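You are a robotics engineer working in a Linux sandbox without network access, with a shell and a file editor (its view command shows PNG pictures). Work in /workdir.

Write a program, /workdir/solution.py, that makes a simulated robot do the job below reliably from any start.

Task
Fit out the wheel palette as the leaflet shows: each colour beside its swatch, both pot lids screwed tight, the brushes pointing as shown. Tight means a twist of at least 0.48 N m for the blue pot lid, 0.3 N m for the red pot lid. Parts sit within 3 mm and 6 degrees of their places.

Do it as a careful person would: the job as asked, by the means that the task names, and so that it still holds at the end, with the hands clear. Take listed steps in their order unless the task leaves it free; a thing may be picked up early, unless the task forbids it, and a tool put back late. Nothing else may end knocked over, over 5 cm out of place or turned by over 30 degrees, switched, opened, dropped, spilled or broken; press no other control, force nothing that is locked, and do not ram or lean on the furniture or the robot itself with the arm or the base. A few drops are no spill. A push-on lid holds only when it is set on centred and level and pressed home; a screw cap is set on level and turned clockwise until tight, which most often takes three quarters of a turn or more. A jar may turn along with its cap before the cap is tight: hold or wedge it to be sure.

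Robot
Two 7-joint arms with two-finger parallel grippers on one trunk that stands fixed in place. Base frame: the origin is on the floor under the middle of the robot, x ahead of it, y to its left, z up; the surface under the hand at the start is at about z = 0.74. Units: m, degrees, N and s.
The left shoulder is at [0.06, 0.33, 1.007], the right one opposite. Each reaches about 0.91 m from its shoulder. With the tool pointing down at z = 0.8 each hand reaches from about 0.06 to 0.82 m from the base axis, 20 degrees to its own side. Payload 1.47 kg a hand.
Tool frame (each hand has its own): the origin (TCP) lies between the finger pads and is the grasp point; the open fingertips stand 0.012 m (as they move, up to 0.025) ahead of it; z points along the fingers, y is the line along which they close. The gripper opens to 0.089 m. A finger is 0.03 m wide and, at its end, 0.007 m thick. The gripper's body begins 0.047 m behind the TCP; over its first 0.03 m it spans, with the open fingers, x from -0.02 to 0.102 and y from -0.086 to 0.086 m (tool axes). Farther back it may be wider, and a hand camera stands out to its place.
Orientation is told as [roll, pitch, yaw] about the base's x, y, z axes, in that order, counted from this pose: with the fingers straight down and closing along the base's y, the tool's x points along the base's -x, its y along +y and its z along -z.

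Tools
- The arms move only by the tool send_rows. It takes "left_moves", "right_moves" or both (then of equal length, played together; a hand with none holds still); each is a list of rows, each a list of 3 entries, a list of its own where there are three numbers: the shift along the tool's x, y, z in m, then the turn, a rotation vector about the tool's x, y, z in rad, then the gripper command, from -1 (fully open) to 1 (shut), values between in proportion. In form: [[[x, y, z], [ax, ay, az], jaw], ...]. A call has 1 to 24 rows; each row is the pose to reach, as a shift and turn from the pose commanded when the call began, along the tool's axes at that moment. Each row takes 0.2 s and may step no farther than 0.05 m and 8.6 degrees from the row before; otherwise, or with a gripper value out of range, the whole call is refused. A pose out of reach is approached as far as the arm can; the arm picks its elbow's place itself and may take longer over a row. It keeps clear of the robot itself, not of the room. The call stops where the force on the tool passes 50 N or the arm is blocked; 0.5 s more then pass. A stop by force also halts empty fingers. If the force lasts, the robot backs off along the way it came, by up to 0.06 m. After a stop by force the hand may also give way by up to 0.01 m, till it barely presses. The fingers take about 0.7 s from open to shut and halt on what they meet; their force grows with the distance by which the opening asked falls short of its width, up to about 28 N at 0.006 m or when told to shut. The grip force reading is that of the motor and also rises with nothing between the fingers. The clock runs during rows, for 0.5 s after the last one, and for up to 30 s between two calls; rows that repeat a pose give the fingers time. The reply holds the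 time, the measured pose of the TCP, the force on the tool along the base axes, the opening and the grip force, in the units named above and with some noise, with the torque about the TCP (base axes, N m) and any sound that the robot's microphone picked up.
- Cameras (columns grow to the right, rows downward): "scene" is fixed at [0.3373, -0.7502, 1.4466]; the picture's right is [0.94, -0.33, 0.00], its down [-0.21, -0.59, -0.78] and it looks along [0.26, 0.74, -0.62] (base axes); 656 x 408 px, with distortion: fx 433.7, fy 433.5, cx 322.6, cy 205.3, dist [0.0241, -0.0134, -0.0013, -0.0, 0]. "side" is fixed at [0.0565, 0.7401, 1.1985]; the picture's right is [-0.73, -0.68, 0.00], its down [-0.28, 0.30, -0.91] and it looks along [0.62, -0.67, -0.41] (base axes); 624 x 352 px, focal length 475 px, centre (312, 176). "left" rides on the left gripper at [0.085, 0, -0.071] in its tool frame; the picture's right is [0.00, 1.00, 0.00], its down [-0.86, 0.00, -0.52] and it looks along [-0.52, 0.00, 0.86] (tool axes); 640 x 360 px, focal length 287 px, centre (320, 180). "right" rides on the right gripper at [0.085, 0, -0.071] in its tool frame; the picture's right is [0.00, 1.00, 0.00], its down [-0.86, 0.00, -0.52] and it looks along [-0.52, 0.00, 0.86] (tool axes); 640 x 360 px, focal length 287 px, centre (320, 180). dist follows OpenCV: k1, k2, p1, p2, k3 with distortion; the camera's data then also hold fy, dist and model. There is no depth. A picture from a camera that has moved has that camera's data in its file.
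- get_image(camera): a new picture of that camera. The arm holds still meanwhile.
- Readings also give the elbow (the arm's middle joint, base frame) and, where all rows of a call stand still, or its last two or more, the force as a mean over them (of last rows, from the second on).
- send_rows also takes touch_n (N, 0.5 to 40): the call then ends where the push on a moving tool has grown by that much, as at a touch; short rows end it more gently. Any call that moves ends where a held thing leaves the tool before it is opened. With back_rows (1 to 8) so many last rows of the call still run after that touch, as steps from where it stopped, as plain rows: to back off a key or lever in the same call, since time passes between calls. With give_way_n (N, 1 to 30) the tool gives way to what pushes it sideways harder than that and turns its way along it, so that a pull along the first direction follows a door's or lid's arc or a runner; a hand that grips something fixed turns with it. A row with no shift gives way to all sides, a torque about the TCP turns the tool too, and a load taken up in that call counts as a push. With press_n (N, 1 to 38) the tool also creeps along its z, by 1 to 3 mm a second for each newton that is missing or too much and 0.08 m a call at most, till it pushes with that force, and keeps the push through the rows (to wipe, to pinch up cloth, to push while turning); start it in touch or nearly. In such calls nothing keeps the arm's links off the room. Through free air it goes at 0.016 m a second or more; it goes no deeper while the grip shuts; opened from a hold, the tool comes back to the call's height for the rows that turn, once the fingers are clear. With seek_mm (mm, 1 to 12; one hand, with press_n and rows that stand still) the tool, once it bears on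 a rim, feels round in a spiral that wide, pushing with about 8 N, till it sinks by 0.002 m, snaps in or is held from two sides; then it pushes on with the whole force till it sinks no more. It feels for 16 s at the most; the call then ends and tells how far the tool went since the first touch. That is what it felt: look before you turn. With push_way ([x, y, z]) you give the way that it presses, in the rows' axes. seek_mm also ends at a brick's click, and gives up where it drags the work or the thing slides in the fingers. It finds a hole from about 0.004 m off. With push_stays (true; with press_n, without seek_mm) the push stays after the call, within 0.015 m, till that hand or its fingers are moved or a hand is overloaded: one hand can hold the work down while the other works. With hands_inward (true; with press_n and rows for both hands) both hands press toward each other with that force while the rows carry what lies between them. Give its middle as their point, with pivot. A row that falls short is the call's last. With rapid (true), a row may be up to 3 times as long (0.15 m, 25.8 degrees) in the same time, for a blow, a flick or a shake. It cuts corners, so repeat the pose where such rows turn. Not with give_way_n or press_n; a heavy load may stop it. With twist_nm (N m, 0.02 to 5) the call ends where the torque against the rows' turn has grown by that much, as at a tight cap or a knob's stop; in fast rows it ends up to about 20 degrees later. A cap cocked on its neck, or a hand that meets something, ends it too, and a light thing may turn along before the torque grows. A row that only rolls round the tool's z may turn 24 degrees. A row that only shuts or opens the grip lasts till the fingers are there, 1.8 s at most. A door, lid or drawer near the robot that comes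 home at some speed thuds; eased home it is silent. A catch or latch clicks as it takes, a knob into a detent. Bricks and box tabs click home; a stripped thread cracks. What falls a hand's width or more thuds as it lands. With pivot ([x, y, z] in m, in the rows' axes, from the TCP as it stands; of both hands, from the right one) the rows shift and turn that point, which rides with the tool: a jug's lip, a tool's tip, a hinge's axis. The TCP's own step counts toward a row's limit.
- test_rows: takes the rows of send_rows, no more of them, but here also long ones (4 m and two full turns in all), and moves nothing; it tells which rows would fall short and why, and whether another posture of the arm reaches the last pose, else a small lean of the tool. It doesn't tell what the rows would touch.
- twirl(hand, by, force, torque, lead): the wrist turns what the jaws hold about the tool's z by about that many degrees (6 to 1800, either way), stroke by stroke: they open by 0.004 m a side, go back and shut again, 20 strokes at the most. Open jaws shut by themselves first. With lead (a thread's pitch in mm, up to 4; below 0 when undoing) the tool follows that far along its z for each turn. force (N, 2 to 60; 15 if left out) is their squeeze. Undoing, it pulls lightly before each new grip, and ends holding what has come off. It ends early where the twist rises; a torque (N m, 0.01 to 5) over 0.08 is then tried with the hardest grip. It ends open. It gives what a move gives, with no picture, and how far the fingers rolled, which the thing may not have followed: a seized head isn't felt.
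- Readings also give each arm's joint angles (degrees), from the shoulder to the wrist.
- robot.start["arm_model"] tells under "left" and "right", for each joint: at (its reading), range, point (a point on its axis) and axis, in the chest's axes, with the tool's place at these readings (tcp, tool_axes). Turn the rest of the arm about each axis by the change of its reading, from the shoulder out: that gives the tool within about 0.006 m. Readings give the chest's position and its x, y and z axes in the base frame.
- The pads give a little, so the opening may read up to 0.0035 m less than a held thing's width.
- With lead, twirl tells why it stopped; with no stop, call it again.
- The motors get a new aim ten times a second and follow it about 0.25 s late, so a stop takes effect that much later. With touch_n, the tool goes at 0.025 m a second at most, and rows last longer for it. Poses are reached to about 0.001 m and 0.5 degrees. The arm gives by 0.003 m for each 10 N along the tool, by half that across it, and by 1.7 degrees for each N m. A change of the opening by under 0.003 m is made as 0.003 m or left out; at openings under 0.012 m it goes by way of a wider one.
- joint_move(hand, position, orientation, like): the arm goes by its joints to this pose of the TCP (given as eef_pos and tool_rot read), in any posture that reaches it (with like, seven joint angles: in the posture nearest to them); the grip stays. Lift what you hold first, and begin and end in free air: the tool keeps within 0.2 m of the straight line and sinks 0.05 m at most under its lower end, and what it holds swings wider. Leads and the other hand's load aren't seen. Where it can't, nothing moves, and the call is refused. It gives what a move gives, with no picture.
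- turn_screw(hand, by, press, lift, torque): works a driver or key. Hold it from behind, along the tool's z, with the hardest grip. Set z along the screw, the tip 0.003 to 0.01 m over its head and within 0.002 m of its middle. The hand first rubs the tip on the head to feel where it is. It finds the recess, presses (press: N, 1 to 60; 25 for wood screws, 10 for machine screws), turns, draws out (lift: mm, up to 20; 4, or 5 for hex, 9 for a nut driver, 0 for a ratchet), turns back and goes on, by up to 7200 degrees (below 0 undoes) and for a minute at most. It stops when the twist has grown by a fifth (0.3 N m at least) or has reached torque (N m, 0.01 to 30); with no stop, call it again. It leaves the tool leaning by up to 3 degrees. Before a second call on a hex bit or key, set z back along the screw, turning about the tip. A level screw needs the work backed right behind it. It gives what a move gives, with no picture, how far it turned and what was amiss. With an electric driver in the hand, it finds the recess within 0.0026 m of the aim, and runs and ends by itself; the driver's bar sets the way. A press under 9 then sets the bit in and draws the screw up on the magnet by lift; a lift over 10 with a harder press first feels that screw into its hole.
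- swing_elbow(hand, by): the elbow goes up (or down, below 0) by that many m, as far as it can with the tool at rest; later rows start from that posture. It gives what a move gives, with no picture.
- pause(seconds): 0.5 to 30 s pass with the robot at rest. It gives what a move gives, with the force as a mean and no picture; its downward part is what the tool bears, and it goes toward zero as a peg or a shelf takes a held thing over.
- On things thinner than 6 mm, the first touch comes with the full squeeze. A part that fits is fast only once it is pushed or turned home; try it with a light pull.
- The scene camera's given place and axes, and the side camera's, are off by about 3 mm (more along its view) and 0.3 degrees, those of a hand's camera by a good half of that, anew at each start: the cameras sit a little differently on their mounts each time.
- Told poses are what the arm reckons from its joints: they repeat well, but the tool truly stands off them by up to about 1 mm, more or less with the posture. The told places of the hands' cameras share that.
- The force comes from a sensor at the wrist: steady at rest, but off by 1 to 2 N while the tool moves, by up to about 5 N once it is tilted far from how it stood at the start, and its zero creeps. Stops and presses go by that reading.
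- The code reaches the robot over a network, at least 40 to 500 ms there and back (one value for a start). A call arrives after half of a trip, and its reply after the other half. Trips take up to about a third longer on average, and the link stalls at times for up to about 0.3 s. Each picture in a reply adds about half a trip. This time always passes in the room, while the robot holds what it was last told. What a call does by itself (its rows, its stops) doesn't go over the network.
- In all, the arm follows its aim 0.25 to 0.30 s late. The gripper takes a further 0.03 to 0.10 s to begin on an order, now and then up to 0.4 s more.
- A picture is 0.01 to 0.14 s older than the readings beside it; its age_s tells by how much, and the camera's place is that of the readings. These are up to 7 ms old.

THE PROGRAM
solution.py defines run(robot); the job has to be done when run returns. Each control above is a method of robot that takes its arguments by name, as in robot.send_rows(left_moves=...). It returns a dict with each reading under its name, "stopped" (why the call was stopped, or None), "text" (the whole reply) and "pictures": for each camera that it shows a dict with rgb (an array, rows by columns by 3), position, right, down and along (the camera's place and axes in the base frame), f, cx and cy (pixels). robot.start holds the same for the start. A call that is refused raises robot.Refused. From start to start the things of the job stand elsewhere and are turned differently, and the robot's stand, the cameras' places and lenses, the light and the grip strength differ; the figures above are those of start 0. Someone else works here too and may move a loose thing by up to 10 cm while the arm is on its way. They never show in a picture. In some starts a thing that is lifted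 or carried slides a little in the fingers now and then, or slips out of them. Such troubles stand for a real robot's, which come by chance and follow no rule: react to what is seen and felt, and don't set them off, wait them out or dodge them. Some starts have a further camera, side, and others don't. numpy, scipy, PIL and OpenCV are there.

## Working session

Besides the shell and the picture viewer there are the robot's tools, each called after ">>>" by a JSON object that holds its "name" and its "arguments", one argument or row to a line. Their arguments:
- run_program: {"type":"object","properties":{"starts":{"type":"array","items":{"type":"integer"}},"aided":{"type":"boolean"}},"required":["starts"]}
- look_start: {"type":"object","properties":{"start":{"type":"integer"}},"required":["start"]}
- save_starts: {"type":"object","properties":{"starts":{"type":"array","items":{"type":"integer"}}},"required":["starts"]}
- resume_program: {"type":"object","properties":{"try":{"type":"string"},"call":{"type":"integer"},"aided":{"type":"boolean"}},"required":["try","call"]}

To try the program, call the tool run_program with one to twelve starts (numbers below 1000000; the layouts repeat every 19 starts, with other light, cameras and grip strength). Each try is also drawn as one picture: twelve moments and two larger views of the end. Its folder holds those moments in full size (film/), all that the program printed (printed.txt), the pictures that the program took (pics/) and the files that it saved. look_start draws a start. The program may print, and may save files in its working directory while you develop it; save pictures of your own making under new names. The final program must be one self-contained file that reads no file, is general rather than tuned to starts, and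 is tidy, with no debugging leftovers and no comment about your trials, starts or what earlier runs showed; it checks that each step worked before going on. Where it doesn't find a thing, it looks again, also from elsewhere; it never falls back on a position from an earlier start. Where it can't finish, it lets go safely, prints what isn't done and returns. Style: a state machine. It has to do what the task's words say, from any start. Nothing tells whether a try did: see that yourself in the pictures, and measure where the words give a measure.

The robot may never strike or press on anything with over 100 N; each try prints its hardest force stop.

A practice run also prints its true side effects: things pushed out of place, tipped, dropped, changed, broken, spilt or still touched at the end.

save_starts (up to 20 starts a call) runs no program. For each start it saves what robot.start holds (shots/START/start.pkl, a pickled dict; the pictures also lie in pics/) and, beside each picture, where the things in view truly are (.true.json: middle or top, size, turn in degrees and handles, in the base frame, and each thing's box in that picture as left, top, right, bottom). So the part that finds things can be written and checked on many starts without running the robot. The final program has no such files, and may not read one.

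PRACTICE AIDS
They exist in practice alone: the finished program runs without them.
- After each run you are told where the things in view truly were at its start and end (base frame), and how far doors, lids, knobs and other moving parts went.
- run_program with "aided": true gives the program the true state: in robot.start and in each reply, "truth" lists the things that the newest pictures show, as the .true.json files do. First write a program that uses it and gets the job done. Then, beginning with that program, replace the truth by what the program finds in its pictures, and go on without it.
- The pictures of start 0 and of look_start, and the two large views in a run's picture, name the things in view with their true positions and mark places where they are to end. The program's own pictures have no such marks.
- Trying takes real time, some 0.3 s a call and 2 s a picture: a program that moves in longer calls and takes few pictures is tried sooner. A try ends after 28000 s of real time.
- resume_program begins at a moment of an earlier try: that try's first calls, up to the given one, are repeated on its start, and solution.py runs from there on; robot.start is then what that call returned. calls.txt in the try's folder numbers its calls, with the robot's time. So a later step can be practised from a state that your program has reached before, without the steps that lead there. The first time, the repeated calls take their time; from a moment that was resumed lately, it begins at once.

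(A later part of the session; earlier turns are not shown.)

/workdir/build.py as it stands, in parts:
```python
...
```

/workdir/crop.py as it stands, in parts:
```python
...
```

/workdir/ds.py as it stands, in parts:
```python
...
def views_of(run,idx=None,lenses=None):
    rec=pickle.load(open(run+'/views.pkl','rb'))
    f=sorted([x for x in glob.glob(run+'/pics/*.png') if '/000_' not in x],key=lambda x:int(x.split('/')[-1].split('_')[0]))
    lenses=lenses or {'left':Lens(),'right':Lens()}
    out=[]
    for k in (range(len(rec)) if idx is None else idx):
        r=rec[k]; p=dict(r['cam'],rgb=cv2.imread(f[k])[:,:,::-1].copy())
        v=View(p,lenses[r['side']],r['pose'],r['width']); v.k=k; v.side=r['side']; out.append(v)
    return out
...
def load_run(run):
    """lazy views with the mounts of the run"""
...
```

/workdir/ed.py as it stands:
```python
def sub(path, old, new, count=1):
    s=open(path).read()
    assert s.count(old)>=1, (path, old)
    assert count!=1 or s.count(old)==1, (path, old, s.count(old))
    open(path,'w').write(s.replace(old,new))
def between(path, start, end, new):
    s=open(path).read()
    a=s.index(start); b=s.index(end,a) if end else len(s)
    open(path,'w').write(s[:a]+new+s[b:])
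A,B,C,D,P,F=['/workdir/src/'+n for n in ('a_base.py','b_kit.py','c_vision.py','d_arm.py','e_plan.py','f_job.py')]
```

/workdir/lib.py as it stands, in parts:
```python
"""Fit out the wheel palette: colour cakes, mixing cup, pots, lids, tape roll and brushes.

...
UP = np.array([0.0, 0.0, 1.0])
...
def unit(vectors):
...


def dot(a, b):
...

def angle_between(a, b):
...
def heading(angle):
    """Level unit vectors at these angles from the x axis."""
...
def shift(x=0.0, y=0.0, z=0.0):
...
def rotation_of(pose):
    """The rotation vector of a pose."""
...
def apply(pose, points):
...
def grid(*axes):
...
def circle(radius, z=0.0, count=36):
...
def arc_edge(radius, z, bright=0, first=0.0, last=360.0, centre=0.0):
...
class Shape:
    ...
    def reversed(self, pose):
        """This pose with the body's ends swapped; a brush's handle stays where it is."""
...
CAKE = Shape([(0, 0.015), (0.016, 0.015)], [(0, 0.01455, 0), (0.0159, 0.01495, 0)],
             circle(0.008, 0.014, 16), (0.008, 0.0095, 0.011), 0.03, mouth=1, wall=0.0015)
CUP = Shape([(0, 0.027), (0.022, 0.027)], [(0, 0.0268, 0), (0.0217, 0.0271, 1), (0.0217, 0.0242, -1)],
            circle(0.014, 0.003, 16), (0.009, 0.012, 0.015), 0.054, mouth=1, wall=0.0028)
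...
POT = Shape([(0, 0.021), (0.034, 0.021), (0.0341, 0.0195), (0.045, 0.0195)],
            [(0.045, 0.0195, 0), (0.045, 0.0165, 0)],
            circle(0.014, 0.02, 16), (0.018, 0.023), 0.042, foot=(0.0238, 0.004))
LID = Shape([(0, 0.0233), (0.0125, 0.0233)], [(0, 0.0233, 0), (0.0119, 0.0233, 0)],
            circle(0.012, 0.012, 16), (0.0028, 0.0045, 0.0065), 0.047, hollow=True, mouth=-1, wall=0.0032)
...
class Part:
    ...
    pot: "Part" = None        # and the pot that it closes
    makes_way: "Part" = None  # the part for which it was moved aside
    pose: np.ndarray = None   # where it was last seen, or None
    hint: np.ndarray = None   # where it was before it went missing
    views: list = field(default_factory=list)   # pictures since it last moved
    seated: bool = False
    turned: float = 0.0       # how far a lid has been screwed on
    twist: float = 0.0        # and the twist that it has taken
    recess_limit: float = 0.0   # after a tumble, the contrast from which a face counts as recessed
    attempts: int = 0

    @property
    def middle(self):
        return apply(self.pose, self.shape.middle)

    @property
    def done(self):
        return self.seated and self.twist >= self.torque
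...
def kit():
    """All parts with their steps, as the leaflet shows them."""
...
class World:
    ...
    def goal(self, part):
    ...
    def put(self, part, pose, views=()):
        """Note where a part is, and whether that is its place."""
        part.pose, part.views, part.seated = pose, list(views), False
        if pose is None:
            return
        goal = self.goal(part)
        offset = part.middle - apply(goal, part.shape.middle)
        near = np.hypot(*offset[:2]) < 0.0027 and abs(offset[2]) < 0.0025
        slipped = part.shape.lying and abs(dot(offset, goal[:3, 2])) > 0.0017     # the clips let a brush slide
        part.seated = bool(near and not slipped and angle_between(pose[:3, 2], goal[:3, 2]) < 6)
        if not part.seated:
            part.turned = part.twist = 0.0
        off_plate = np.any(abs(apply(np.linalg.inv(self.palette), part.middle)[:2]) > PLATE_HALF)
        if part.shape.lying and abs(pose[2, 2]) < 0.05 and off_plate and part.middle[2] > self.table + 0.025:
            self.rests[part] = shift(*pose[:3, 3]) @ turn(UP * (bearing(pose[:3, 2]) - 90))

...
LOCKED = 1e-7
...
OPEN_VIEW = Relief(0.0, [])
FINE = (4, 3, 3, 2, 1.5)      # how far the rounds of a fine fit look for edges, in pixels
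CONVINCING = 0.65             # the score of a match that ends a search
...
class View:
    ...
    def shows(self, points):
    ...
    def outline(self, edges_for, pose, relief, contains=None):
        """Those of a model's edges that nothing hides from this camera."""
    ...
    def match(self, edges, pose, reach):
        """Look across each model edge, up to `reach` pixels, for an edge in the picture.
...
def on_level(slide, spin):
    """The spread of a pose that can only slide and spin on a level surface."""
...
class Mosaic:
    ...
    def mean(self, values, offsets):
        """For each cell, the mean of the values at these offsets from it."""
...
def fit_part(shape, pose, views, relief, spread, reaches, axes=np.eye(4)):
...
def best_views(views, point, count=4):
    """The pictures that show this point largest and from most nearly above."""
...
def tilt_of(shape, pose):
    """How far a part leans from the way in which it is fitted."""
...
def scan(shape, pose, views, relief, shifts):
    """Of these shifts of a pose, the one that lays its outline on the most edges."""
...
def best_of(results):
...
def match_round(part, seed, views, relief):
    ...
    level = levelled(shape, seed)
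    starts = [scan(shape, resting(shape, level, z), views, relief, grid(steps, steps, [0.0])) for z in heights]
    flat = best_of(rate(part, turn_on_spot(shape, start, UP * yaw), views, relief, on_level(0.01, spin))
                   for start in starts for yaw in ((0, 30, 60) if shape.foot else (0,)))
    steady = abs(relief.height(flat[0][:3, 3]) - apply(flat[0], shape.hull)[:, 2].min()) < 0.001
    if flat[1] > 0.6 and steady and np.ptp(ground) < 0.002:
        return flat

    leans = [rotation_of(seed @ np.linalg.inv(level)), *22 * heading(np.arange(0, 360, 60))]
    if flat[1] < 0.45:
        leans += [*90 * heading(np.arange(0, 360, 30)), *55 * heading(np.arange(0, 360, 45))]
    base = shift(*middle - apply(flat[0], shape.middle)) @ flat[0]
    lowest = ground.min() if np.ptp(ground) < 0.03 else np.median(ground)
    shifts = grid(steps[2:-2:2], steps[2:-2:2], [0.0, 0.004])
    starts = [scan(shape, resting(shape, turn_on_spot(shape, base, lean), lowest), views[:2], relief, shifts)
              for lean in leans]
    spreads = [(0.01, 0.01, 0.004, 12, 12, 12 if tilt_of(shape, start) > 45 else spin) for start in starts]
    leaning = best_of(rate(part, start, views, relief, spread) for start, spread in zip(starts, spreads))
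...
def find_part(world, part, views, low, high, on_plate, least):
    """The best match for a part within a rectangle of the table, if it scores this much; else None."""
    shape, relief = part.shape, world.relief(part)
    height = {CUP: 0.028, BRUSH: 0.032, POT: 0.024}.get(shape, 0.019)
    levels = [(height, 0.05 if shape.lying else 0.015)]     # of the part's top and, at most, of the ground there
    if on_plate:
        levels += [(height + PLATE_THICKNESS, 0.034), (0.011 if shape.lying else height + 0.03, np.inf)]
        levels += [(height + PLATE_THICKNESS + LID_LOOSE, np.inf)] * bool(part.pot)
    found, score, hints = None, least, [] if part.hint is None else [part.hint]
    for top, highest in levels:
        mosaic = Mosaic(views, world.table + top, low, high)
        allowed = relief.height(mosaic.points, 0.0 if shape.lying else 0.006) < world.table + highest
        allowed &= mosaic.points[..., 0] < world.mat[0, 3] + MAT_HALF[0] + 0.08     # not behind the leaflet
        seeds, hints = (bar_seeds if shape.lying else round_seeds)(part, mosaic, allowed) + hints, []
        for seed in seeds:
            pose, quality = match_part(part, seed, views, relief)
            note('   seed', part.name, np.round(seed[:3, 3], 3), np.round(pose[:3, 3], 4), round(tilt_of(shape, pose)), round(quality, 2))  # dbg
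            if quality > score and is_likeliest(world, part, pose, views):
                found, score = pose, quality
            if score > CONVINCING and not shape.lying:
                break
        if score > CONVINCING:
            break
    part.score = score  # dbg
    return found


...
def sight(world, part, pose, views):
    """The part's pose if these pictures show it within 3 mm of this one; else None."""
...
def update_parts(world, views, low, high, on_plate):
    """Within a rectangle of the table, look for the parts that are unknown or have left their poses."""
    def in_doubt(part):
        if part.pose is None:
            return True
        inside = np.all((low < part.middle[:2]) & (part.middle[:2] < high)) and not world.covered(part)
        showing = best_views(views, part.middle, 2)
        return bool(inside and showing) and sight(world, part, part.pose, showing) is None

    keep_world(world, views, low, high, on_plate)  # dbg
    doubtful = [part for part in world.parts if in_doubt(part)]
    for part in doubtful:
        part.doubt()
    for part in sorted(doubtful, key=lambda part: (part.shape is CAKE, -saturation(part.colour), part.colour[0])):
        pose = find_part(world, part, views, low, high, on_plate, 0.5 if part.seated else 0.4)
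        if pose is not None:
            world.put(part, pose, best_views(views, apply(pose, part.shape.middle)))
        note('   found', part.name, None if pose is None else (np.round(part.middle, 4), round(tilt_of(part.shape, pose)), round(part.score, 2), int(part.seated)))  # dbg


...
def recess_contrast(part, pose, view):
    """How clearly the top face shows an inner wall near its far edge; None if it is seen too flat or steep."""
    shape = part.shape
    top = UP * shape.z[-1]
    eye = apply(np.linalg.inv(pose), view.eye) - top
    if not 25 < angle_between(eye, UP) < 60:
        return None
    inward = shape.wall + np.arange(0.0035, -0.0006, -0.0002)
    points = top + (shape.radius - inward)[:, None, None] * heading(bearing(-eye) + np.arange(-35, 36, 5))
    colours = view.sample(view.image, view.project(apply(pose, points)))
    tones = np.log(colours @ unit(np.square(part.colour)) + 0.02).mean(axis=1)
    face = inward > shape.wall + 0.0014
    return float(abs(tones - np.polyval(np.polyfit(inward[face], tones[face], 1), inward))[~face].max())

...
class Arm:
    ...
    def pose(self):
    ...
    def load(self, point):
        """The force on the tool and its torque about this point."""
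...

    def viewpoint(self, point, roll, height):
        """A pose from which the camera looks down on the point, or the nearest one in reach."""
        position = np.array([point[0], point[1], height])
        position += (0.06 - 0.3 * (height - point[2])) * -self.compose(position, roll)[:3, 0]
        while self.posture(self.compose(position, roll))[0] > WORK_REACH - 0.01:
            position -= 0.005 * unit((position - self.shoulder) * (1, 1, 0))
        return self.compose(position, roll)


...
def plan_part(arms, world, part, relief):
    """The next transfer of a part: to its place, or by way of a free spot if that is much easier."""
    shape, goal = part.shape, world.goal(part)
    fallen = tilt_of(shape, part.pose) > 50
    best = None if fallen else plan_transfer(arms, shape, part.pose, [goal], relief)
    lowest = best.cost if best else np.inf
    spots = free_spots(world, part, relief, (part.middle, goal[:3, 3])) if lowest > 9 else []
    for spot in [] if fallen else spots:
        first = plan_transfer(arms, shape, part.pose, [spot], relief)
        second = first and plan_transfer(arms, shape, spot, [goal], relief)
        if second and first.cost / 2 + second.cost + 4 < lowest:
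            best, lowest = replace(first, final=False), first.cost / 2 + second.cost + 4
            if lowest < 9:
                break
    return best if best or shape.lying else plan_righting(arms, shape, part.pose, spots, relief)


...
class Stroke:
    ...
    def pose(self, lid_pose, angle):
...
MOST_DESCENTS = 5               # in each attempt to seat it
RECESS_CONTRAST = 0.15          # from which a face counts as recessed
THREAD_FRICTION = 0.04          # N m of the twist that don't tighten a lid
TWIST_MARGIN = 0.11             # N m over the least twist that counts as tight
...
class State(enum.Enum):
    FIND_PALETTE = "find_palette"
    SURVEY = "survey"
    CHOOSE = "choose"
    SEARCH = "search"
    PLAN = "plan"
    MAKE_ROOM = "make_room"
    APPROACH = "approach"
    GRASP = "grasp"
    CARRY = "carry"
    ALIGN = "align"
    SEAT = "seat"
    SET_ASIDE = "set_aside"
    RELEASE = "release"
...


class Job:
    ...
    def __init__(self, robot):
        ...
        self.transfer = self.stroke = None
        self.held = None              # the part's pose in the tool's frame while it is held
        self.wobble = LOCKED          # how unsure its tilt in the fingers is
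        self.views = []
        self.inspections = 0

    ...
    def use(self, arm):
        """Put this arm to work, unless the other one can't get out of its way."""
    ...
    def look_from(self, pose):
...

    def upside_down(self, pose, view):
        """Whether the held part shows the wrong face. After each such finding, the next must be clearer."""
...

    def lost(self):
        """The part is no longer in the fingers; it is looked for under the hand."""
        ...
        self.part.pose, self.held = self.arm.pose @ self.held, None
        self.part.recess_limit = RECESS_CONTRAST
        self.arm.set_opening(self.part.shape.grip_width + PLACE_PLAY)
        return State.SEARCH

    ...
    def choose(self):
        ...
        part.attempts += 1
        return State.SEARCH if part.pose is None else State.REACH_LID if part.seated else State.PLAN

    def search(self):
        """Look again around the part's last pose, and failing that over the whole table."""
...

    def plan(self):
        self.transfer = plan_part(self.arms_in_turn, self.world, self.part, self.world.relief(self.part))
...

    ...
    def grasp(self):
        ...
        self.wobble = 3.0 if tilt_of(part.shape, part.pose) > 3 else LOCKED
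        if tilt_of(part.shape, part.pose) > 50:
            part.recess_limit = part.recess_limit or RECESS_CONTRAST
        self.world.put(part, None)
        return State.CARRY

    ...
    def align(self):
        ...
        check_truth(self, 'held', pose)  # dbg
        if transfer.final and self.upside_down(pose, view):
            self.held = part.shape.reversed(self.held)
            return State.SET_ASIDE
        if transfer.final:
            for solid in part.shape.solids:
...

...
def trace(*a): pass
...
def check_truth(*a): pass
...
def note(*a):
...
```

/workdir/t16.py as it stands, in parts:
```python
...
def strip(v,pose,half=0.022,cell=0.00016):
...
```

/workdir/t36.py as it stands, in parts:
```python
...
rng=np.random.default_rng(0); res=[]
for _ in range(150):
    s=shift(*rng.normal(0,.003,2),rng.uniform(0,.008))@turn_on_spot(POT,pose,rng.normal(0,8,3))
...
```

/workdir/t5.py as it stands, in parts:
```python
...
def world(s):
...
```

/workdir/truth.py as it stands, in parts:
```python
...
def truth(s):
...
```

View /workdir/v/m.png

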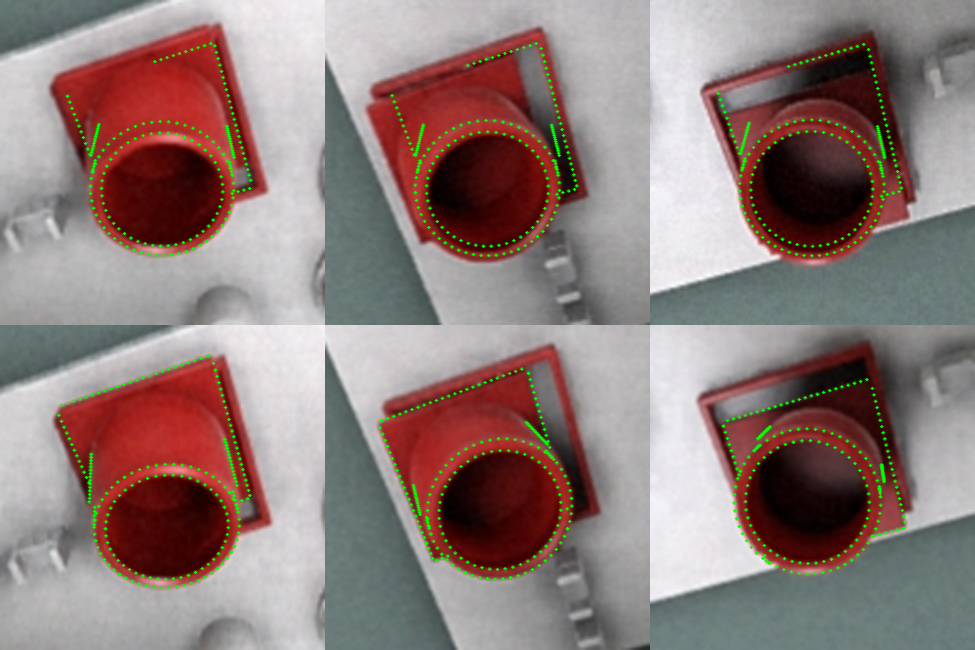

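```bash
cd /workdir; export OMP_NUM_THREADS=1 OPENBLAS_NUM_THREADS=1; python - <<'E'
from ed import *
sub(C,'''    leans = [rotation_of(seed @ np.linalg.inv(level)), *22 * heading(np.arange(0, 360, 60))]
''','''    leans = [rotation_of(seed @ np.linalg.inv(level))]
    leans += [*11 * heading(np.arange(0, 360, 45)), *22 * heading(np.arange(0, 360, 60))]
''')
sub(C,'''    """The best match for a part within a rectangle of the table, if it scores this much; else None."""''','''    """The best match for a part within a rectangle of the table and its score; None if it scores less."""''')
sub(C,'''    part.score = score  # dbg
    return found
''','''    part.score = score  # dbg
    return found, score
''')
sub(C,'''        pose = find_part(world, part, views, low, high, on_plate, 0.5 if part.seated else 0.4)
        if pose is not None:
            world.put(part, pose, best_views(views, apply(pose, part.shape.middle)))
''','''        pose, score = find_part(world, part, views, low, high, on_plate, 0.5 if part.seated else 0.4)
        if pose is not None:
            credible = part.seated or part.pot is not None or score > CONVINCING
            world.put(part, pose, best_views(views, apply(pose, part.shape.middle)))
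            part.seated &= credible     # what seems to have fallen into its place is seated anew
''')
E
python build.py --lib; sed -i 's/pose=find_part(\(.*\),0.4); R=/pose=find_part(\1,0.4)[0]; R=/; s/range(150)/range(1)/' t36.py; python t36.py | grep seed | sort -k13 | awk '$NF>0.4'; python crop.py 024_31:39,51,63,75,87:pink -s110
```

```text
1926 lines
   seed red pot [ 0.537 -0.12   0.755] [ 0.5525 -0.1288  0.7619] 0 0.44
   seed red pot [ 0.543 -0.122  0.771] [ 0.5446 -0.1281  0.7662] 11 0.54
```

View /workdir/v/m.png

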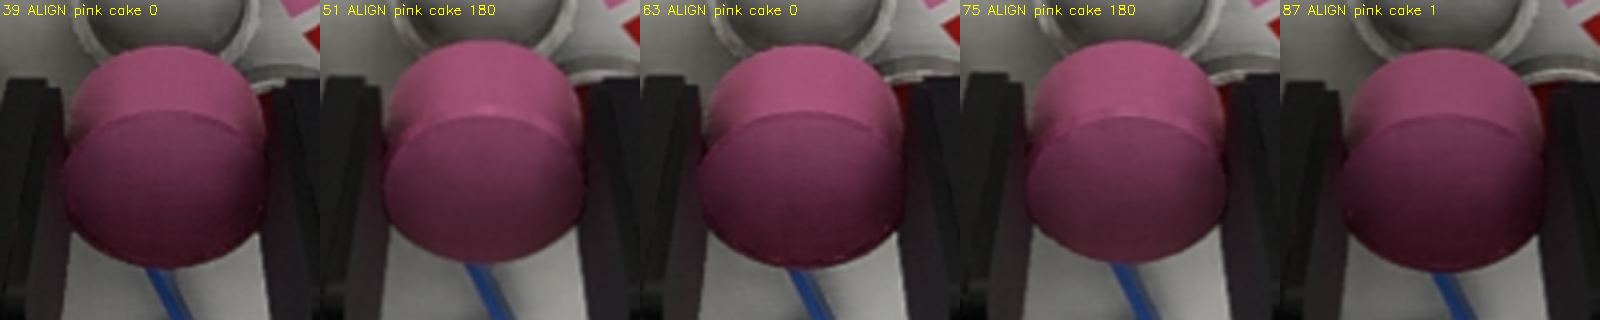

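```bash
cd /workdir; export OMP_NUM_THREADS=1 OPENBLAS_NUM_THREADS=1; cat > t41.py <<'E'
import re,glob,collections,numpy as np
up=collections.defaultdict(list); down=[]; dec=collections.Counter(); ends=[]
for run in sorted(glob.glob('runs/02[1-4]*')):
    part=None; t=None; last={}
    for l in open(run+'/trace.txt'):
        if l[:1].isupper(): st,_,part=l.strip().partition(' '); t=None
        m=re.search(r'TRUTH .* t (\d+) (\d+)',l)
        if m:
            t=int(m.group(2))
            if st=='CHECK': last[part]=t
        m=re.match(r'\s+recess (\S+) (\S+)',l)
        if m and t is not None and m.group(1)!='None' and 'cake' in part:
            c,lim=float(m.group(1)),float(m.group(2))
            (up[part].append(c) if t<90 else down.append((part[:4],c)))
            if lim==0.15: dec[('up' if t<90 else 'down','flip' if c<lim else 'keep')]+=1
    ends+=[(run[5:],p,t) for p,t in last.items() if t>20]
for p,c in up.items(): print(p,len(c),np.percentile(c,[0,10,50]).round(2),round(np.mean(np.array(c)<.15),2))
print(down); print(dec); print(ends)
E
python t41.py
```

```text
yellow cake 28 [0.11 0.2  0.28] 0.04
orange cake 24 [0.19 0.19 0.31] 0.0
red cake 25 [0.15 0.29 0.46] 0.0
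pink cake 30 [0.03 0.08 0.3 ] 0.23
purple cake 29 [0.21 0.29 0.41] 0.0
blue cake 28 [0.25 0.29 0.4 ] 0.0
green cake 30 [0.26 0.4  0.52] 0.0
teal cake 29 [0.26 0.35 0.45] 0.0
black cake 28 [0.42 0.72 0.89] 0.0
grey cake 30 [0.27 0.33 0.49] 0.0
brown cake 29 [0.15 0.29 0.63] 0.0
beige cake 31 [0.18 0.23 0.5 ] 0.0
[('red ', 0.3), ('brow', 0.16), ('grey', 0.04), ('brow', 0.08), ('pink', 0.06), ('yell', 0.1), ('gree', 0.42), ('gree', 0.64), ('teal', 0.05), ('grey', 0.03), ('oran', 0.08), ('brow', 0.09), ('oran', 0.1), ('pink', 0.03), ('pink', 0.05), ('pink', 0.07), ('purp', 0.15)]
Counter({('up', 'keep'): 48, ('down', 'flip'): 10, ('down', 'keep'): 4, ('up', 'flip'): 1})
[('022_start17', 'red cake', 180), ('022_start18', 'brown cake', 180), ('022_start6', 'tape roll', 180), ('022_start8', 'tape roll', 180), ('023_start22', 'green cake', 180), ('023_start4', 'orange cake', 180), ('024_start33', 'orange cake', 180)]
```

```bash
cd /workdir; export OMP_NUM_THREADS=1 OPENBLAS_NUM_THREADS=1; for a in "023_start4 orange" "024_start33 orange" "023_start22 green" "022_start17 red" "022_start18 brown"; do set -- $a; echo $a $(./seg.sh runs/$1 "$2 cake" 400 | grep -o 'TRUTH[^|]*| recess [^|]*' | tr '\n' ';'); done
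cat > t42.py <<'E'
from ds import *
import lib
P={p.name:p for p in kit()}; rows=[]
for run in sorted(glob.glob('runs/02[0-4]*')):
    get,ctx,L=load_run(run); rec=pickle.load(open(run+'/views.pkl','rb'))
    for k,c in ctx.items():
        st,_,n=c.partition(' ')
        if 'cake' not in n or st not in('APPROACH','CHECK','SEARCH'): continue
        t=rec[k]['truth'].get(n.replace('cake','colour cake'))
        if not t or 3<t['tilt']<177 or (run[5:8]=='021' and k%2): continue
        v=get(k); pose,q=fit_part(CAKE,shift(*t['centre']-CAKE.middle),[v],OPEN_VIEW,on_level(0.002,LOCKED),FINE)
        if q<0.4: continue
        e=apply(np.linalg.inv(pose),v.eye)-UP*0.016
        rows.append(dict(run=run,k=k,st=st,n=n,down=t['tilt']>90,pose=pose,ang=angle_between(e,UP),dist=np.linalg.norm(e),c=recess_contrast(P[n],pose,v)))
pickle.dump(rows,open('v/rec.pkl','wb'))
for st in('APPROACH','CHECK','SEARCH'):
    for d in(0,1):
        r=[x for x in rows if x['st']==st and x['down']==d]; c=[x['c'] for x in r if x['c'] is not None]
        print(st,d,len(r),len(c),np.percentile([x['ang'] for x in r],[10,50,90]).round(),np.median([x['dist'] for x in r]).round(3),np.percentile(c,[0,2,10,50,90,100]).round(2) if c else '')
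E
python t42.py
```

```text
023_start4 orange TRUTH .5 -.5 -.3 t 0 176| recess None .15;
024_start33 orange TRUTH -.1 .4 -.3 t 0 180| recess None .15;
023_start22 green TRUTH .6 -.1 .3 t 0 180| recess .42 .15;TRUTH -. .2 .5 t 0 180| recess .64 .0;
022_start17 red TRUTH .8 .6 -.2 t 0 180| recess .3 .15;
022_start18 brown TRUTH -.1 . -.5 t 0 180| recess .16 .15;
APPROACH 0 360 292 [22. 32. 36.] 0.16 [0.01 0.06 0.09 0.2  0.47 1.15]
APPROACH 1 51 34 [31. 35. 62.] 0.146 [0.   0.01 0.01 0.03 0.12 0.17]
CHECK 0 289 248 [24. 35. 36.] 0.148 [0.03 0.06 0.13 0.23 0.45 1.49]
CHECK 1 5 4 [24. 35. 44.] 0.148 [0.02 0.02 0.03 0.07 0.12 0.13]
SEARCH 0 248 103 [16. 20. 39.] 0.246 [0.02 0.03 0.06 0.14 0.28 0.58]
SEARCH 1 103 26 [16. 20. 31.] 0.24 [0.01 0.01 0.03 0.06 0.13 0.32]
```

```bash
cd /workdir; export OMP_NUM_THREADS=1 OPENBLAS_NUM_THREADS=1; cat > t43.py <<'E'
from ds import *
rows=pickle.load(open('v/rec.pkl','rb')); runs={}
def radii(v,pose):
    """signed radial offsets (mm) of the top rim and of the foot, by least squares with a free shift"""
    out=[]
    for z in (0.0159,0.0):
        ef=lambda eye: arc_edge(0.0148,z)
        e=v.outline(ef,pose,OPEN_VIEW,CAKE.contains)
        if len(e)<10: out.append(np.nan); continue
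        pts,g,off,dis=v.match(e,pose,2)
        rad=unit((pts-pose[:3,3])*(1,1,0)); A=np.column_stack([g[:,:2],dot(g,rad)]); w=dis.copy()
        for _ in range(3):
            x=np.linalg.solve((A.T*w)@A+np.diag([1,1,.1])*(0.3/0.0003)**2,(A.T*w)@off); w=dis/(1+((off-A@x)/.5)**2)
        out.append(x[2]*1e3)
    return out
for r in rows:
    if r['st']=='SEARCH' or (not r['down'] and r['k']%2): continue
    if r['run'] not in runs: runs={r['run']:load_run(r['run'])[0]}
    v=runs[r['run']](r['k']); sp=(0.002,0.002,0.0003,LOCKED,LOCKED,LOCKED)
    a,qa=fit_part(CAKE,r['pose'],[v],OPEN_VIEW,sp,FINE); b,qb=fit_part(CAKE,CAKE.reversed(r['pose']),[v],OPEN_VIEW,sp,FINE)
    r['dq']=qa-qb; r['top'],r['foot']=radii(v,r['pose'])
pickle.dump(rows,open('v/rec2.pkl','wb'))
for key in('dq','top','foot'):
  for d in(0,1):
    c=[x[key] for x in rows if key in x and x['down']==d and x['ang']<45]
    print(key,d,len(c),np.nanpercentile(c,[0,2,10,50,90,98,100]).round(2))
E
python t43.py
```

```text
dq 0 370 [-0.08 -0.    0.07  0.13  0.18  0.21  0.26]
dq 1 32 [0.02 0.02 0.03 0.1  0.16 0.18 0.19]
top 0 370 [-0.19  0.05  0.13  0.22  0.32  0.36  0.48]
top 1 32 [-0.09 -0.08 -0.01  0.07  0.17  0.2   0.21]
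foot 0 370 [-0.49 -0.27 -0.1   0.18  0.37  0.56  0.79]
foot 1 32 [-0.48 -0.44 -0.25  0.06  0.24  0.53  0.93]
```

```bash
cd /workdir; export OMP_NUM_THREADS=1 OPENBLAS_NUM_THREADS=1; python - <<'E'
from ed import *
sub(B,'''    recess_limit: float = 0.0   # after a tumble, the contrast from which a face counts as recessed
''','''    tumbled: bool = False     # it has fallen or been tipped, so that either face may be up
    recess_limit: float = 0.11  # the contrast from which a face counts as recessed
''')
sub(C,'''    """The best match for a part within a rectangle of the table and its score; None if it scores less."""''','''    """The best match for a part within a rectangle of the table, if it scores this much; else None."""''')
sub(C,'    return found, score\n','    return found\n')
sub(C,'''        pose, score = find_part(world, part, views, low, high, on_plate, 0.5 if part.seated else 0.4)
        if pose is not None:
            credible = part.seated or part.pot is not None or score > CONVINCING
            world.put(part, pose, best_views(views, apply(pose, part.shape.middle)))
            part.seated &= credible     # what seems to have fallen into its place is seated anew
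''','''        pose = find_part(world, part, views, low, high, on_plate, 0.5 if part.seated else 0.4)
        if pose is not None:
            world.put(part, pose, best_views(views, apply(pose, part.shape.middle)))
''')
sub(B,'''        part.seated = bool(near and not slipped and angle_between(pose[:3, 2], goal[:3, 2]) < 6)
''','''        part.seated = bool(near and not (slipped or part.tumbled) and angle_between(pose[:3, 2], goal[:3, 2]) < 6)
''')
sub(B,'''        """Note where a part is, and whether that is its place."""''','''        """Note where a part is, and whether that is its place; one that has fallen there is seated anew."""''')
sub(P,'''    best = None if fallen else plan_transfer''','''    best = None if fallen or (part.tumbled and shape.mouth) else plan_transfer''')
sub(P,'''    """The next transfer of a part: to its place, or by way of a free spot if that is much easier."""''','''    """The next transfer of a part: to its place, or to a free spot if that is much easier or it must be examined."""''')
sub(F,'RECESS_CONTRAST = 0.15          # from which a face counts as recessed\n','')
sub(F,'''    PLAN = "plan"''','''    EXAMINE = "examine"
    PLAN = "plan"''')
between(F,'    def upside_down','    def lost','')
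sub(F,'        self.part.recess_limit = RECESS_CONTRAST\n','        self.part.tumbled = True\n')
sub(F,'''        if tilt_of(part.shape, part.pose) > 50:
            part.recess_limit = part.recess_limit or RECESS_CONTRAST
''','''        part.tumbled |= tilt_of(part.shape, part.pose) > 50
''')
sub(F,'''        if transfer.final and self.upside_down(pose, view):
            self.held = part.shape.reversed(self.held)
            return State.SET_ASIDE
''','')
sub(F,'''        self.held = None
        self.world.put(part, goal)
''','''        self.held = None
        part.tumbled &= not self.transfer.final
        self.world.put(part, goal)
''')
sub(F,'''        return State.SEARCH if part.pose is None else State.REACH_LID if part.seated else State.PLAN
''','''        if part.pose is None:
            return State.SEARCH
        if part.tumbled and part.shape.mouth and tilt_of(part.shape, part.pose) < 4:
            return State.EXAMINE
        return State.REACH_LID if part.seated else State.PLAN
''')
sub(F,'''    def plan(self):''','''    def examine(self):
        """See from three sides which face is up. After each finding of the wrong one, the next must be clearer."""
        world, part, contrasts = self.world, self.part, []
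        for roll in (40, 130, 220):
            view = self.look_from(self.arm.viewpoint(part.middle, roll, part.middle[2] + 0.06, lead=0.01))
            pose = sight(world, part, part.pose, [view])
            if pose is not None and 25 < angle_between(view.eye - part.middle, UP) < 58:
                contrasts.append(recess_contrast(part, pose, view))
        note('   recess', np.round(contrasts, 2), round(part.recess_limit, 2))  # dbg
        check_truth(self, 'examined')  # dbg
        if not contrasts and part.attempts % 3:
            return State.SEARCH
        if contrasts and part.shape.mouth * (np.mean(contrasts) - part.recess_limit) < 0:
            part.pose, part.recess_limit = part.shape.reversed(part.pose), (part.recess_limit + np.mean(contrasts)) / 2
        else:
            part.tumbled = False
        return State.PLAN

    def plan(self):''')
sub(C,'''    """How clearly the top face shows an inner wall near its far edge; None if it is seen too flat or steep."""''','''    """How clearly the top face shows an inner wall near its far edge, in a slanting view."""''')
sub(C,'''    if not 25 < angle_between(eye, UP) < 60:
        return None
''','')
sub(D,'''    def viewpoint(self, point, roll, height):
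        """A pose from which the camera looks down on the point, or the nearest one in reach."""''','''    def viewpoint(self, point, roll, height, lead=0.06):
        """A pose from which the camera looks down on the point, or the nearest in reach; less lead slants the view."""''')
sub(D,'position += (0.06 - 0.3 *','position += (lead - 0.3 *')
E
python build.py --lib; cat > t44.py <<'E'
from ds import *
P={p.name:p for p in kit()}; out={}
for run in sorted(glob.glob('runs/02[01]*')):
    get,ctx,L=load_run(run)
    for k,c in ctx.items():
        st,_,n=c.partition(' ')
        if st!='APPROACH' or not('lid' in n or 'cup' in n): continue
        v=get(k); sh=P[n].shape; c=v.tool[:3,3]+v.tool[:3,2]*0.0; s=np.arange(-10,11)/1000
        pose,q=best_of(fit_part(sh,scan(sh,shift(*c[:2],z),[v],OPEN_VIEW,grid(s,s,[0.])),[v],OPEN_VIEW,on_level(0.003,LOCKED),FINE) for z in (.748,.74))
        if q>0.55 and 25<angle_between(v.eye-pose[:3,3],UP)<58: out.setdefault((run[5:8],n),[]).append(round(recess_contrast(P[n],pose,v),2))
for k,c in out.items(): print(k,sorted(c))
E
python t44.py
```

```text
1931 lines
('020', 'mixing cup') [0.22, 0.23, 0.29, 0.3, 0.37, 0.72, 0.72, 0.96]
('020', 'blue lid') [0.0, 0.0, 0.01, 0.01, 0.01, 0.01, 0.01, 0.02, 0.02, 0.02, 0.02, 0.02, 0.02, 0.03, 0.04, 0.05, 0.05, 0.1, 0.18, 0.23, 0.32, 0.33, 0.39, 0.45, 0.71, 0.76]
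('020', 'red lid') [0.01, 0.01, 0.01, 0.02, 0.02, 0.02, 0.02, 0.03, 0.06, 0.06, 0.14, 0.22, 0.39, 0.4, 0.43, 0.44, 0.46, 0.5, 0.52, 0.54, 0.56, 0.58, 0.59, 0.6, 0.62, 0.77]
('021', 'mixing cup') [0.3, 0.32, 0.35, 0.36, 0.38, 0.39, 0.41, 0.42, 0.49, 0.55]
('021', 'blue lid') [0.0, 0.0, 0.0, 0.01, 0.01, 0.01, 0.01, 0.02, 0.02, 0.02, 0.02]
('021', 'red lid') [0.0, 0.0, 0.0, 0.01, 0.01, 0.01, 0.01, 0.01, 0.01, 0.01, 0.01]
```

```bash
cd /workdir; export OMP_NUM_THREADS=1 OPENBLAS_NUM_THREADS=1; cat > t45.py <<'E'
from ds import *
P={p.name:p for p in kit()}; n='mixing cup'
for run in sorted(glob.glob('runs/0[12]*')):
    if not glob.glob(run+'/views.pkl') or int(run[5:8])<15: continue
    rec=pickle.load(open(run+'/views.pkl','rb')); ks=[k for k,r in enumerate(rec) if (r.get('truth') or {}).get(n,{}).get('tilt',0)>176]
    if not ks: continue
    get,ctx,L=load_run(run); o=[]
    for k in ks:
        v=get(k); t=v.truth[n]; c=np.array(t['centre'])
        if np.linalg.norm(v.eye-c)>0.26 or not 25<angle_between(v.eye-c,UP)<58 or not v.shows(c+circle(.03)).all(): continue
        pose,q=fit_part(CUP,shift(*c-CUP.middle),[v],OPEN_VIEW,on_level(0.002,LOCKED),FINE); o.append((ctx[k][:4],round(q,2),round(recess_contrast(P[n],pose,v),2)))
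    print(run,o[:14])
E
python t45.py; cat x_flip.py
```

```text
runs/020_start0 [('APPR', 0.5, 0.01), ('APPR', 0.44, 0.09)]
runs/022_start8 [('APPR', 0.55, 0.01), ('APPR', 0.49, 0.01)]
# practice only: has some parts turned over first, and puts an error into the seats
def prepare(job):
    rng = np.random.default_rng(int(abs(job.arms[0].pose[:3, 3]).sum() * 1e6) + 1)
    cakes = [p for p in job.world.parts if p.shape is CAKE]
    flip = [cakes[k] for k in rng.choice(12, 2, replace=False)] + [p for p in job.world.parts if p.shape in (CUP, LID)]
    work = flip + [p for p in job.world.parts if p.shape is POT]
    survey = Job.survey
    def flipping(self):
        state = survey(self)
        for p in self.world.parts:
            if p not in work:
                p.attempts = 99
            if p in flip and p.pose is not None:
                p.pose = p.shape.reversed(p.pose)
        note('   flips', [p.name for p in flip])
        return state
    Job.survey = flipping
    Job.inspect = lambda self: (self.look_around(self.world.palette[:3, 3], (40, 130, 220), 0.2), State.FINISH)[1]
```

```bash
cd /workdir; export OMP_NUM_THREADS=1 OPENBLAS_NUM_THREADS=1; python - <<'E'
from ed import *
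sub(F,'''        world, part, contrasts = self.world, self.part, []
''','''        world, part, contrasts = self.world, self.part, []
        self.use(min(self.arms, key=lambda arm: np.linalg.norm(arm.shoulder - part.middle)))
''')
sub('x_flip.py',"flip = [cakes[k] for k in rng.choice(12, 2, replace=False)] + [p for p in job.world.parts if p.shape in (CUP, LID)]","flip = [cakes[0]] + [cakes[k + 1] for k in rng.choice(11, 3, replace=False)] + [p for p in job.world.parts if p.shape is CUP or p.name == 'red lid']")
sub('x_flip.py',"if p.shape is POT]","if p.name == 'red pot']")
E
python build.py x_flip.py
```

```text
1951 lines
```

>>> {"name": "run_program", "arguments": {
  "starts": [31,13,44,39],
  "aided": true
}}

```text
start 31: the program ran to its end; ended at 1765 s after 750 calls; force stops 0; side effects: none; picture: runs/025_start31/film.png
truly, at the start (base frame, m): wheel palette middle [0.673, -0.15, 0.765], turned -90.0 degrees; green colour cake middle [0.417, 0.143, 0.748], turned -42.0 degrees; pink colour cake middle [0.557, 0.255, 0.753], turned 153.0 degrees; black colour cake middle [0.502, 0.027, 0.756], turned -46.0 degrees; yellow colour cake middle [0.616, 0.253, 0.753], turned 31.0 degrees; blue colour cake middle [0.613, 0.139, 0.756], turned 90.0 degrees; brown colour cake middle [0.628, 0.061, 0.756], turned 125.0 degrees; red colour cake middle [0.82, 0.22, 0.753], turned 36.0 degrees; grey colour cake middle [0.683, 0.139, 0.756], turned 90.0 degrees; teal colour cake middle [0.683, 0.073, 0.756], turned 90.0 degrees; orange colour cake middle [0.685, 0.214, 0.756], turned 150.0 degrees; beige colour cake middle [0.784, 0.131, 0.756], turned -156.0 degrees; purple colour cake middle [0.761, 0.224, 0.756], turned 118.0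 degrees; mixing cup middle [0.766, -0.552, 0.758], turned -136.0 degrees; masking tape roll middle [0.497, -0.498, 0.757], turned 165.0 degrees; blue water pot middle [0.778, -0.363, 0.77], turned -90.0 degrees
truly, at the end (base frame, m): wheel palette middle [0.673, -0.15, 0.765], turned -90.0 degrees; green colour cake middle [0.602, -0.05, 0.77], turned 116.0 degrees; pink colour cake middle [0.673, -0.174, 0.77], turned 110.0 degrees; black colour cake middle [0.502, 0.027, 0.756], turned -46.0 degrees; yellow colour cake middle [0.616, 0.254, 0.753], turned 32.0 degrees; blue colour cake middle [0.613, 0.139, 0.756], turned 90.0 degrees; brown colour cake middle [0.628, 0.061, 0.756], turned 125.0 degrees; red colour cake middle [0.821, 0.22, 0.753], turned 36.0 degrees; grey colour cake middle [0.715, -0.019, 0.77], turned -38.0 degrees; teal colour cake middle [0.683, 0.073, 0.756], turned 90.0 degrees; orange colour cake middle [0.745, -0.133, 0.77], turned -112.0 degrees; beige colour cake middle [0.784, 0.131, 0.756], turned -156.0 degrees; purple colour cake middle [0.761, 0.224, 0.756], turned 118.0 degrees; mixing cup middle [0.674, -0.092, 0.773], turned 46.0 degrees; masking tape roll middle [0.497, -0.498, 0.757], turned 165.0 degrees; blue water pot middle [0.778, -0.363, 0.77], turned -90.0 degrees
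Not done: red cake, yellow cake, teal cake, blue cake, purple cake, black cake, brown cake, beige cake, blue pot, blue lid, tape roll, red brush, black brush

start 13: the program ran to its end; ended at 1347 s after 706 calls; force stops 0; side effects: none; picture: runs/025_start13/film.png
truly, at the start (base frame, m): wheel palette middle [0.623, -0.1, 0.765], turned -90.0 degrees; green colour cake middle [0.359, 0.043, 0.748], turned -9.0 degrees; pink colour cake middle [0.412, 0.043, 0.748], turned 178.0 degrees; black colour cake middle [0.465, 0.067, 0.756], turned 3.0 degrees; yellow colour cake middle [0.573, 0.284, 0.756], turned 170.0 degrees; blue colour cake middle [0.563, 0.189, 0.756], turned 90.0 degrees; brown colour cake middle [0.579, 0.104, 0.756], turned -121.0 degrees; red colour cake middle [0.631, 0.304, 0.753], turned 125.0 degrees; grey colour cake middle [0.659, 0.205, 0.756], turned -26.0 degrees; teal colour cake middle [0.633, 0.123, 0.756], turned 90.0 degrees; orange colour cake middle [0.729, 0.293, 0.756], turned -41.0 degrees; beige colour cake middle [0.739, 0.181, 0.756], turned 58.0 degrees; purple colour cake middle [0.727, 0.125, 0.756], turned 150.0 degrees; mixing cup middle [0.728, -0.46, 0.759], turned 90.0 degrees; masking tape roll middle [0.436, -0.454, 0.755], turned -101.0 degrees; blue water pot middle [0.728, -0.313, 0.77], turned -90.0 degrees
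truly, at the end (base frame, m): wheel palette middle [0.623, -0.1, 0.765], turned -90.0 degrees; green colour cake middle [0.359, 0.043, 0.748], turned -9.0 degrees; pink colour cake middle [0.623, -0.125, 0.77], turned -44.0 degrees; black colour cake middle [0.694, 0.0, 0.77], turned 7.0 degrees; yellow colour cake middle [0.706, -0.041, 0.77], turned 86.0 degrees; blue colour cake middle [0.563, 0.189, 0.756], turned 90.0 degrees; brown colour cake middle [0.579, 0.104, 0.756], turned -121.0 degrees; red colour cake middle [0.631, 0.305, 0.753], turned 125.0 degrees; grey colour cake middle [0.659, 0.205, 0.756], turned -26.0 degrees; teal colour cake middle [0.633, 0.123, 0.756], turned 90.0 degrees; orange colour cake middle [0.729, 0.293, 0.756], turned -41.0 degrees; beige colour cake middle [0.582, 0.03, 0.77], turned 46.0 degrees; purple colour cake middle [0.727, 0.125, 0.756], turned 150.0 degrees; mixing cup middle [0.623, -0.041, 0.773], turned -93.0 degrees; masking tape roll middle [0.436, -0.454, 0.755], turned -101.0 degrees; blue water pot middle [0.728, -0.313, 0.77], turned -90.0 degrees
Not done: red cake, orange cake, green cake, teal cake, blue cake, purple cake, grey cake, brown cake, blue pot, blue lid, tape roll, red brush, black brush

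start 44: the program ran to its end; ended at 2021 s after 884 calls; force stops 0; side effects: none; picture: runs/025_start44/film.png
truly, at the start (base frame, m): wheel palette middle [0.626, 0.008, 0.765], turned -90.0 degrees; green colour cake middle [0.448, 0.258, 0.756], turned -5.0 degrees; pink colour cake middle [0.512, 0.347, 0.756], turned -120.0 degrees; black colour cake middle [0.454, 0.165, 0.756], turned -167.0 degrees; yellow colour cake middle [0.752, 0.39, 0.756], turned -20.0 degrees; blue colour cake middle [0.59, 0.282, 0.756], turned 8.0 degrees; brown colour cake middle [0.567, 0.231, 0.756], turned 90.0 degrees; red colour cake middle [0.695, 0.302, 0.756], turned 92.0 degrees; grey colour cake middle [0.636, 0.308, 0.756], turned 89.0 degrees; teal colour cake middle [0.665, 0.245, 0.756], turned 132.0 degrees; orange colour cake middle [0.697, 0.39, 0.756], turned -103.0 degrees; beige colour cake middle [0.592, 0.357, 0.756], turned 179.0 degrees; purple colour cake middle [0.726, 0.245, 0.756], turned 91.0 degrees; mixing cup middle [0.729, -0.352, 0.759], turned 90.0 degrees; masking tape roll middle [0.43, -0.161, 0.754], turned -30.0 degrees; blue water pot middle [0.73, -0.205, 0.77], turned -90.0 degrees
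truly, at the end (base frame, m): wheel palette middle [0.626, 0.008, 0.765], turned -90.0 degrees; green colour cake middle [0.448, 0.258, 0.756], turned -5.0 degrees; pink colour cake middle [0.626, -0.016, 0.77], turned -137.0 degrees; black colour cake middle [0.698, 0.108, 0.77], turned 148.0 degrees; yellow colour cake middle [0.752, 0.39, 0.756], turned -20.0 degrees; blue colour cake middle [0.59, 0.282, 0.756], turned 8.0 degrees; brown colour cake middle [0.567, 0.232, 0.756], turned 90.0 degrees; red colour cake middle [0.695, 0.302, 0.756], turned 92.0 degrees; grey colour cake middle [0.668, 0.139, 0.77], turned 99.0 degrees; teal colour cake middle [0.665, 0.245, 0.756], turned 132.0 degrees; orange colour cake middle [0.697, 0.39, 0.756], turned -103.0 degrees; beige colour cake middle [0.585, 0.138, 0.77], turned 54.0 degrees; purple colour cake middle [0.726, 0.245, 0.756], turned 91.0 degrees; mixing cup middle [0.384, 0.048, 0.751], turned -61.0 degrees; masking tape roll middle [0.43, -0.161, 0.754], turned -30.0 degrees; blue water pot middle [0.73, -0.205, 0.77], turned -90.0 degrees
Not done: red cake, orange cake, yellow cake, green cake, teal cake, blue cake, purple cake, brown cake, mixing cup, blue pot, blue lid, tape roll, red brush, black brush

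start 39: the program ran to its end; ended at 1666 s after 878 calls; force stops 0; side effects: none; picture: runs/025_start39/film.png
truly, at the start (base frame, m): wheel palette middle [0.623, -0.05, 0.765], turned -90.0 degrees; green colour cake middle [0.35, 0.052, 0.748], turned -154.0 degrees; pink colour cake middle [0.435, 0.266, 0.753], turned -123.0 degrees; black colour cake middle [0.436, 0.204, 0.754], turned -144.0 degrees; yellow colour cake middle [0.618, 0.291, 0.756], turned 159.0 degrees; blue colour cake middle [0.685, 0.311, 0.756], turned -98.0 degrees; brown colour cake middle [0.563, 0.173, 0.756], turned 90.0 degrees; red colour cake middle [0.737, 0.328, 0.756], turned 111.0 degrees; grey colour cake middle [0.643, 0.203, 0.756], turned -164.0 degrees; teal colour cake middle [0.7, 0.186, 0.756], turned 24.0 degrees; orange colour cake middle [0.77, 0.271, 0.753], turned 9.0 degrees; beige colour cake middle [0.72, 0.237, 0.756], turned -180.0 degrees; purple colour cake middle [0.755, 0.19, 0.756], turned 82.0 degrees; mixing cup middle [0.73, -0.427, 0.759], turned -109.0 degrees; masking tape roll middle [0.599, -0.461, 0.753], turned 8.0 degrees; blue water pot middle [0.728, -0.263, 0.77], turned -90.0 degrees
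truly, at the end (base frame, m): wheel palette middle [0.623, -0.05, 0.765], turned -90.0 degrees; green colour cake middle [0.35, 0.052, 0.748], turned -154.0 degrees; pink colour cake middle [0.624, -0.075, 0.77], turned -48.0 degrees; black colour cake middle [0.696, 0.05, 0.77], turned 1.0 degrees; yellow colour cake middle [0.618, 0.291, 0.756], turned 159.0 degrees; blue colour cake middle [0.685, 0.311, 0.756], turned -98.0 degrees; brown colour cake middle [0.623, 0.091, 0.77], turned 41.0 degrees; red colour cake middle [0.665, -0.063, 0.77], turned 131.0 degrees; grey colour cake middle [0.643, 0.203, 0.756], turned -164.0 degrees; teal colour cake middle [0.7, 0.186, 0.756], turned 24.0 degrees; orange colour cake middle [0.771, 0.271, 0.753], turned 10.0 degrees; beige colour cake middle [0.72, 0.237, 0.756], turned -180.0 degrees; purple colour cake middle [0.755, 0.19, 0.756], turned 82.0 degrees; mixing cup middle [0.623, 0.008, 0.773], turned -60.0 degrees; masking tape roll middle [0.599, -0.461, 0.753], turned 8.0 degrees; blue water pot middle [0.728, -0.263, 0.77], turned -90.0 degrees
Not done: orange cake, yellow cake, green cake, teal cake, blue cake, purple cake, grey cake, beige cake, red lid, blue pot, blue lid, tape roll, red brush, black brush
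```

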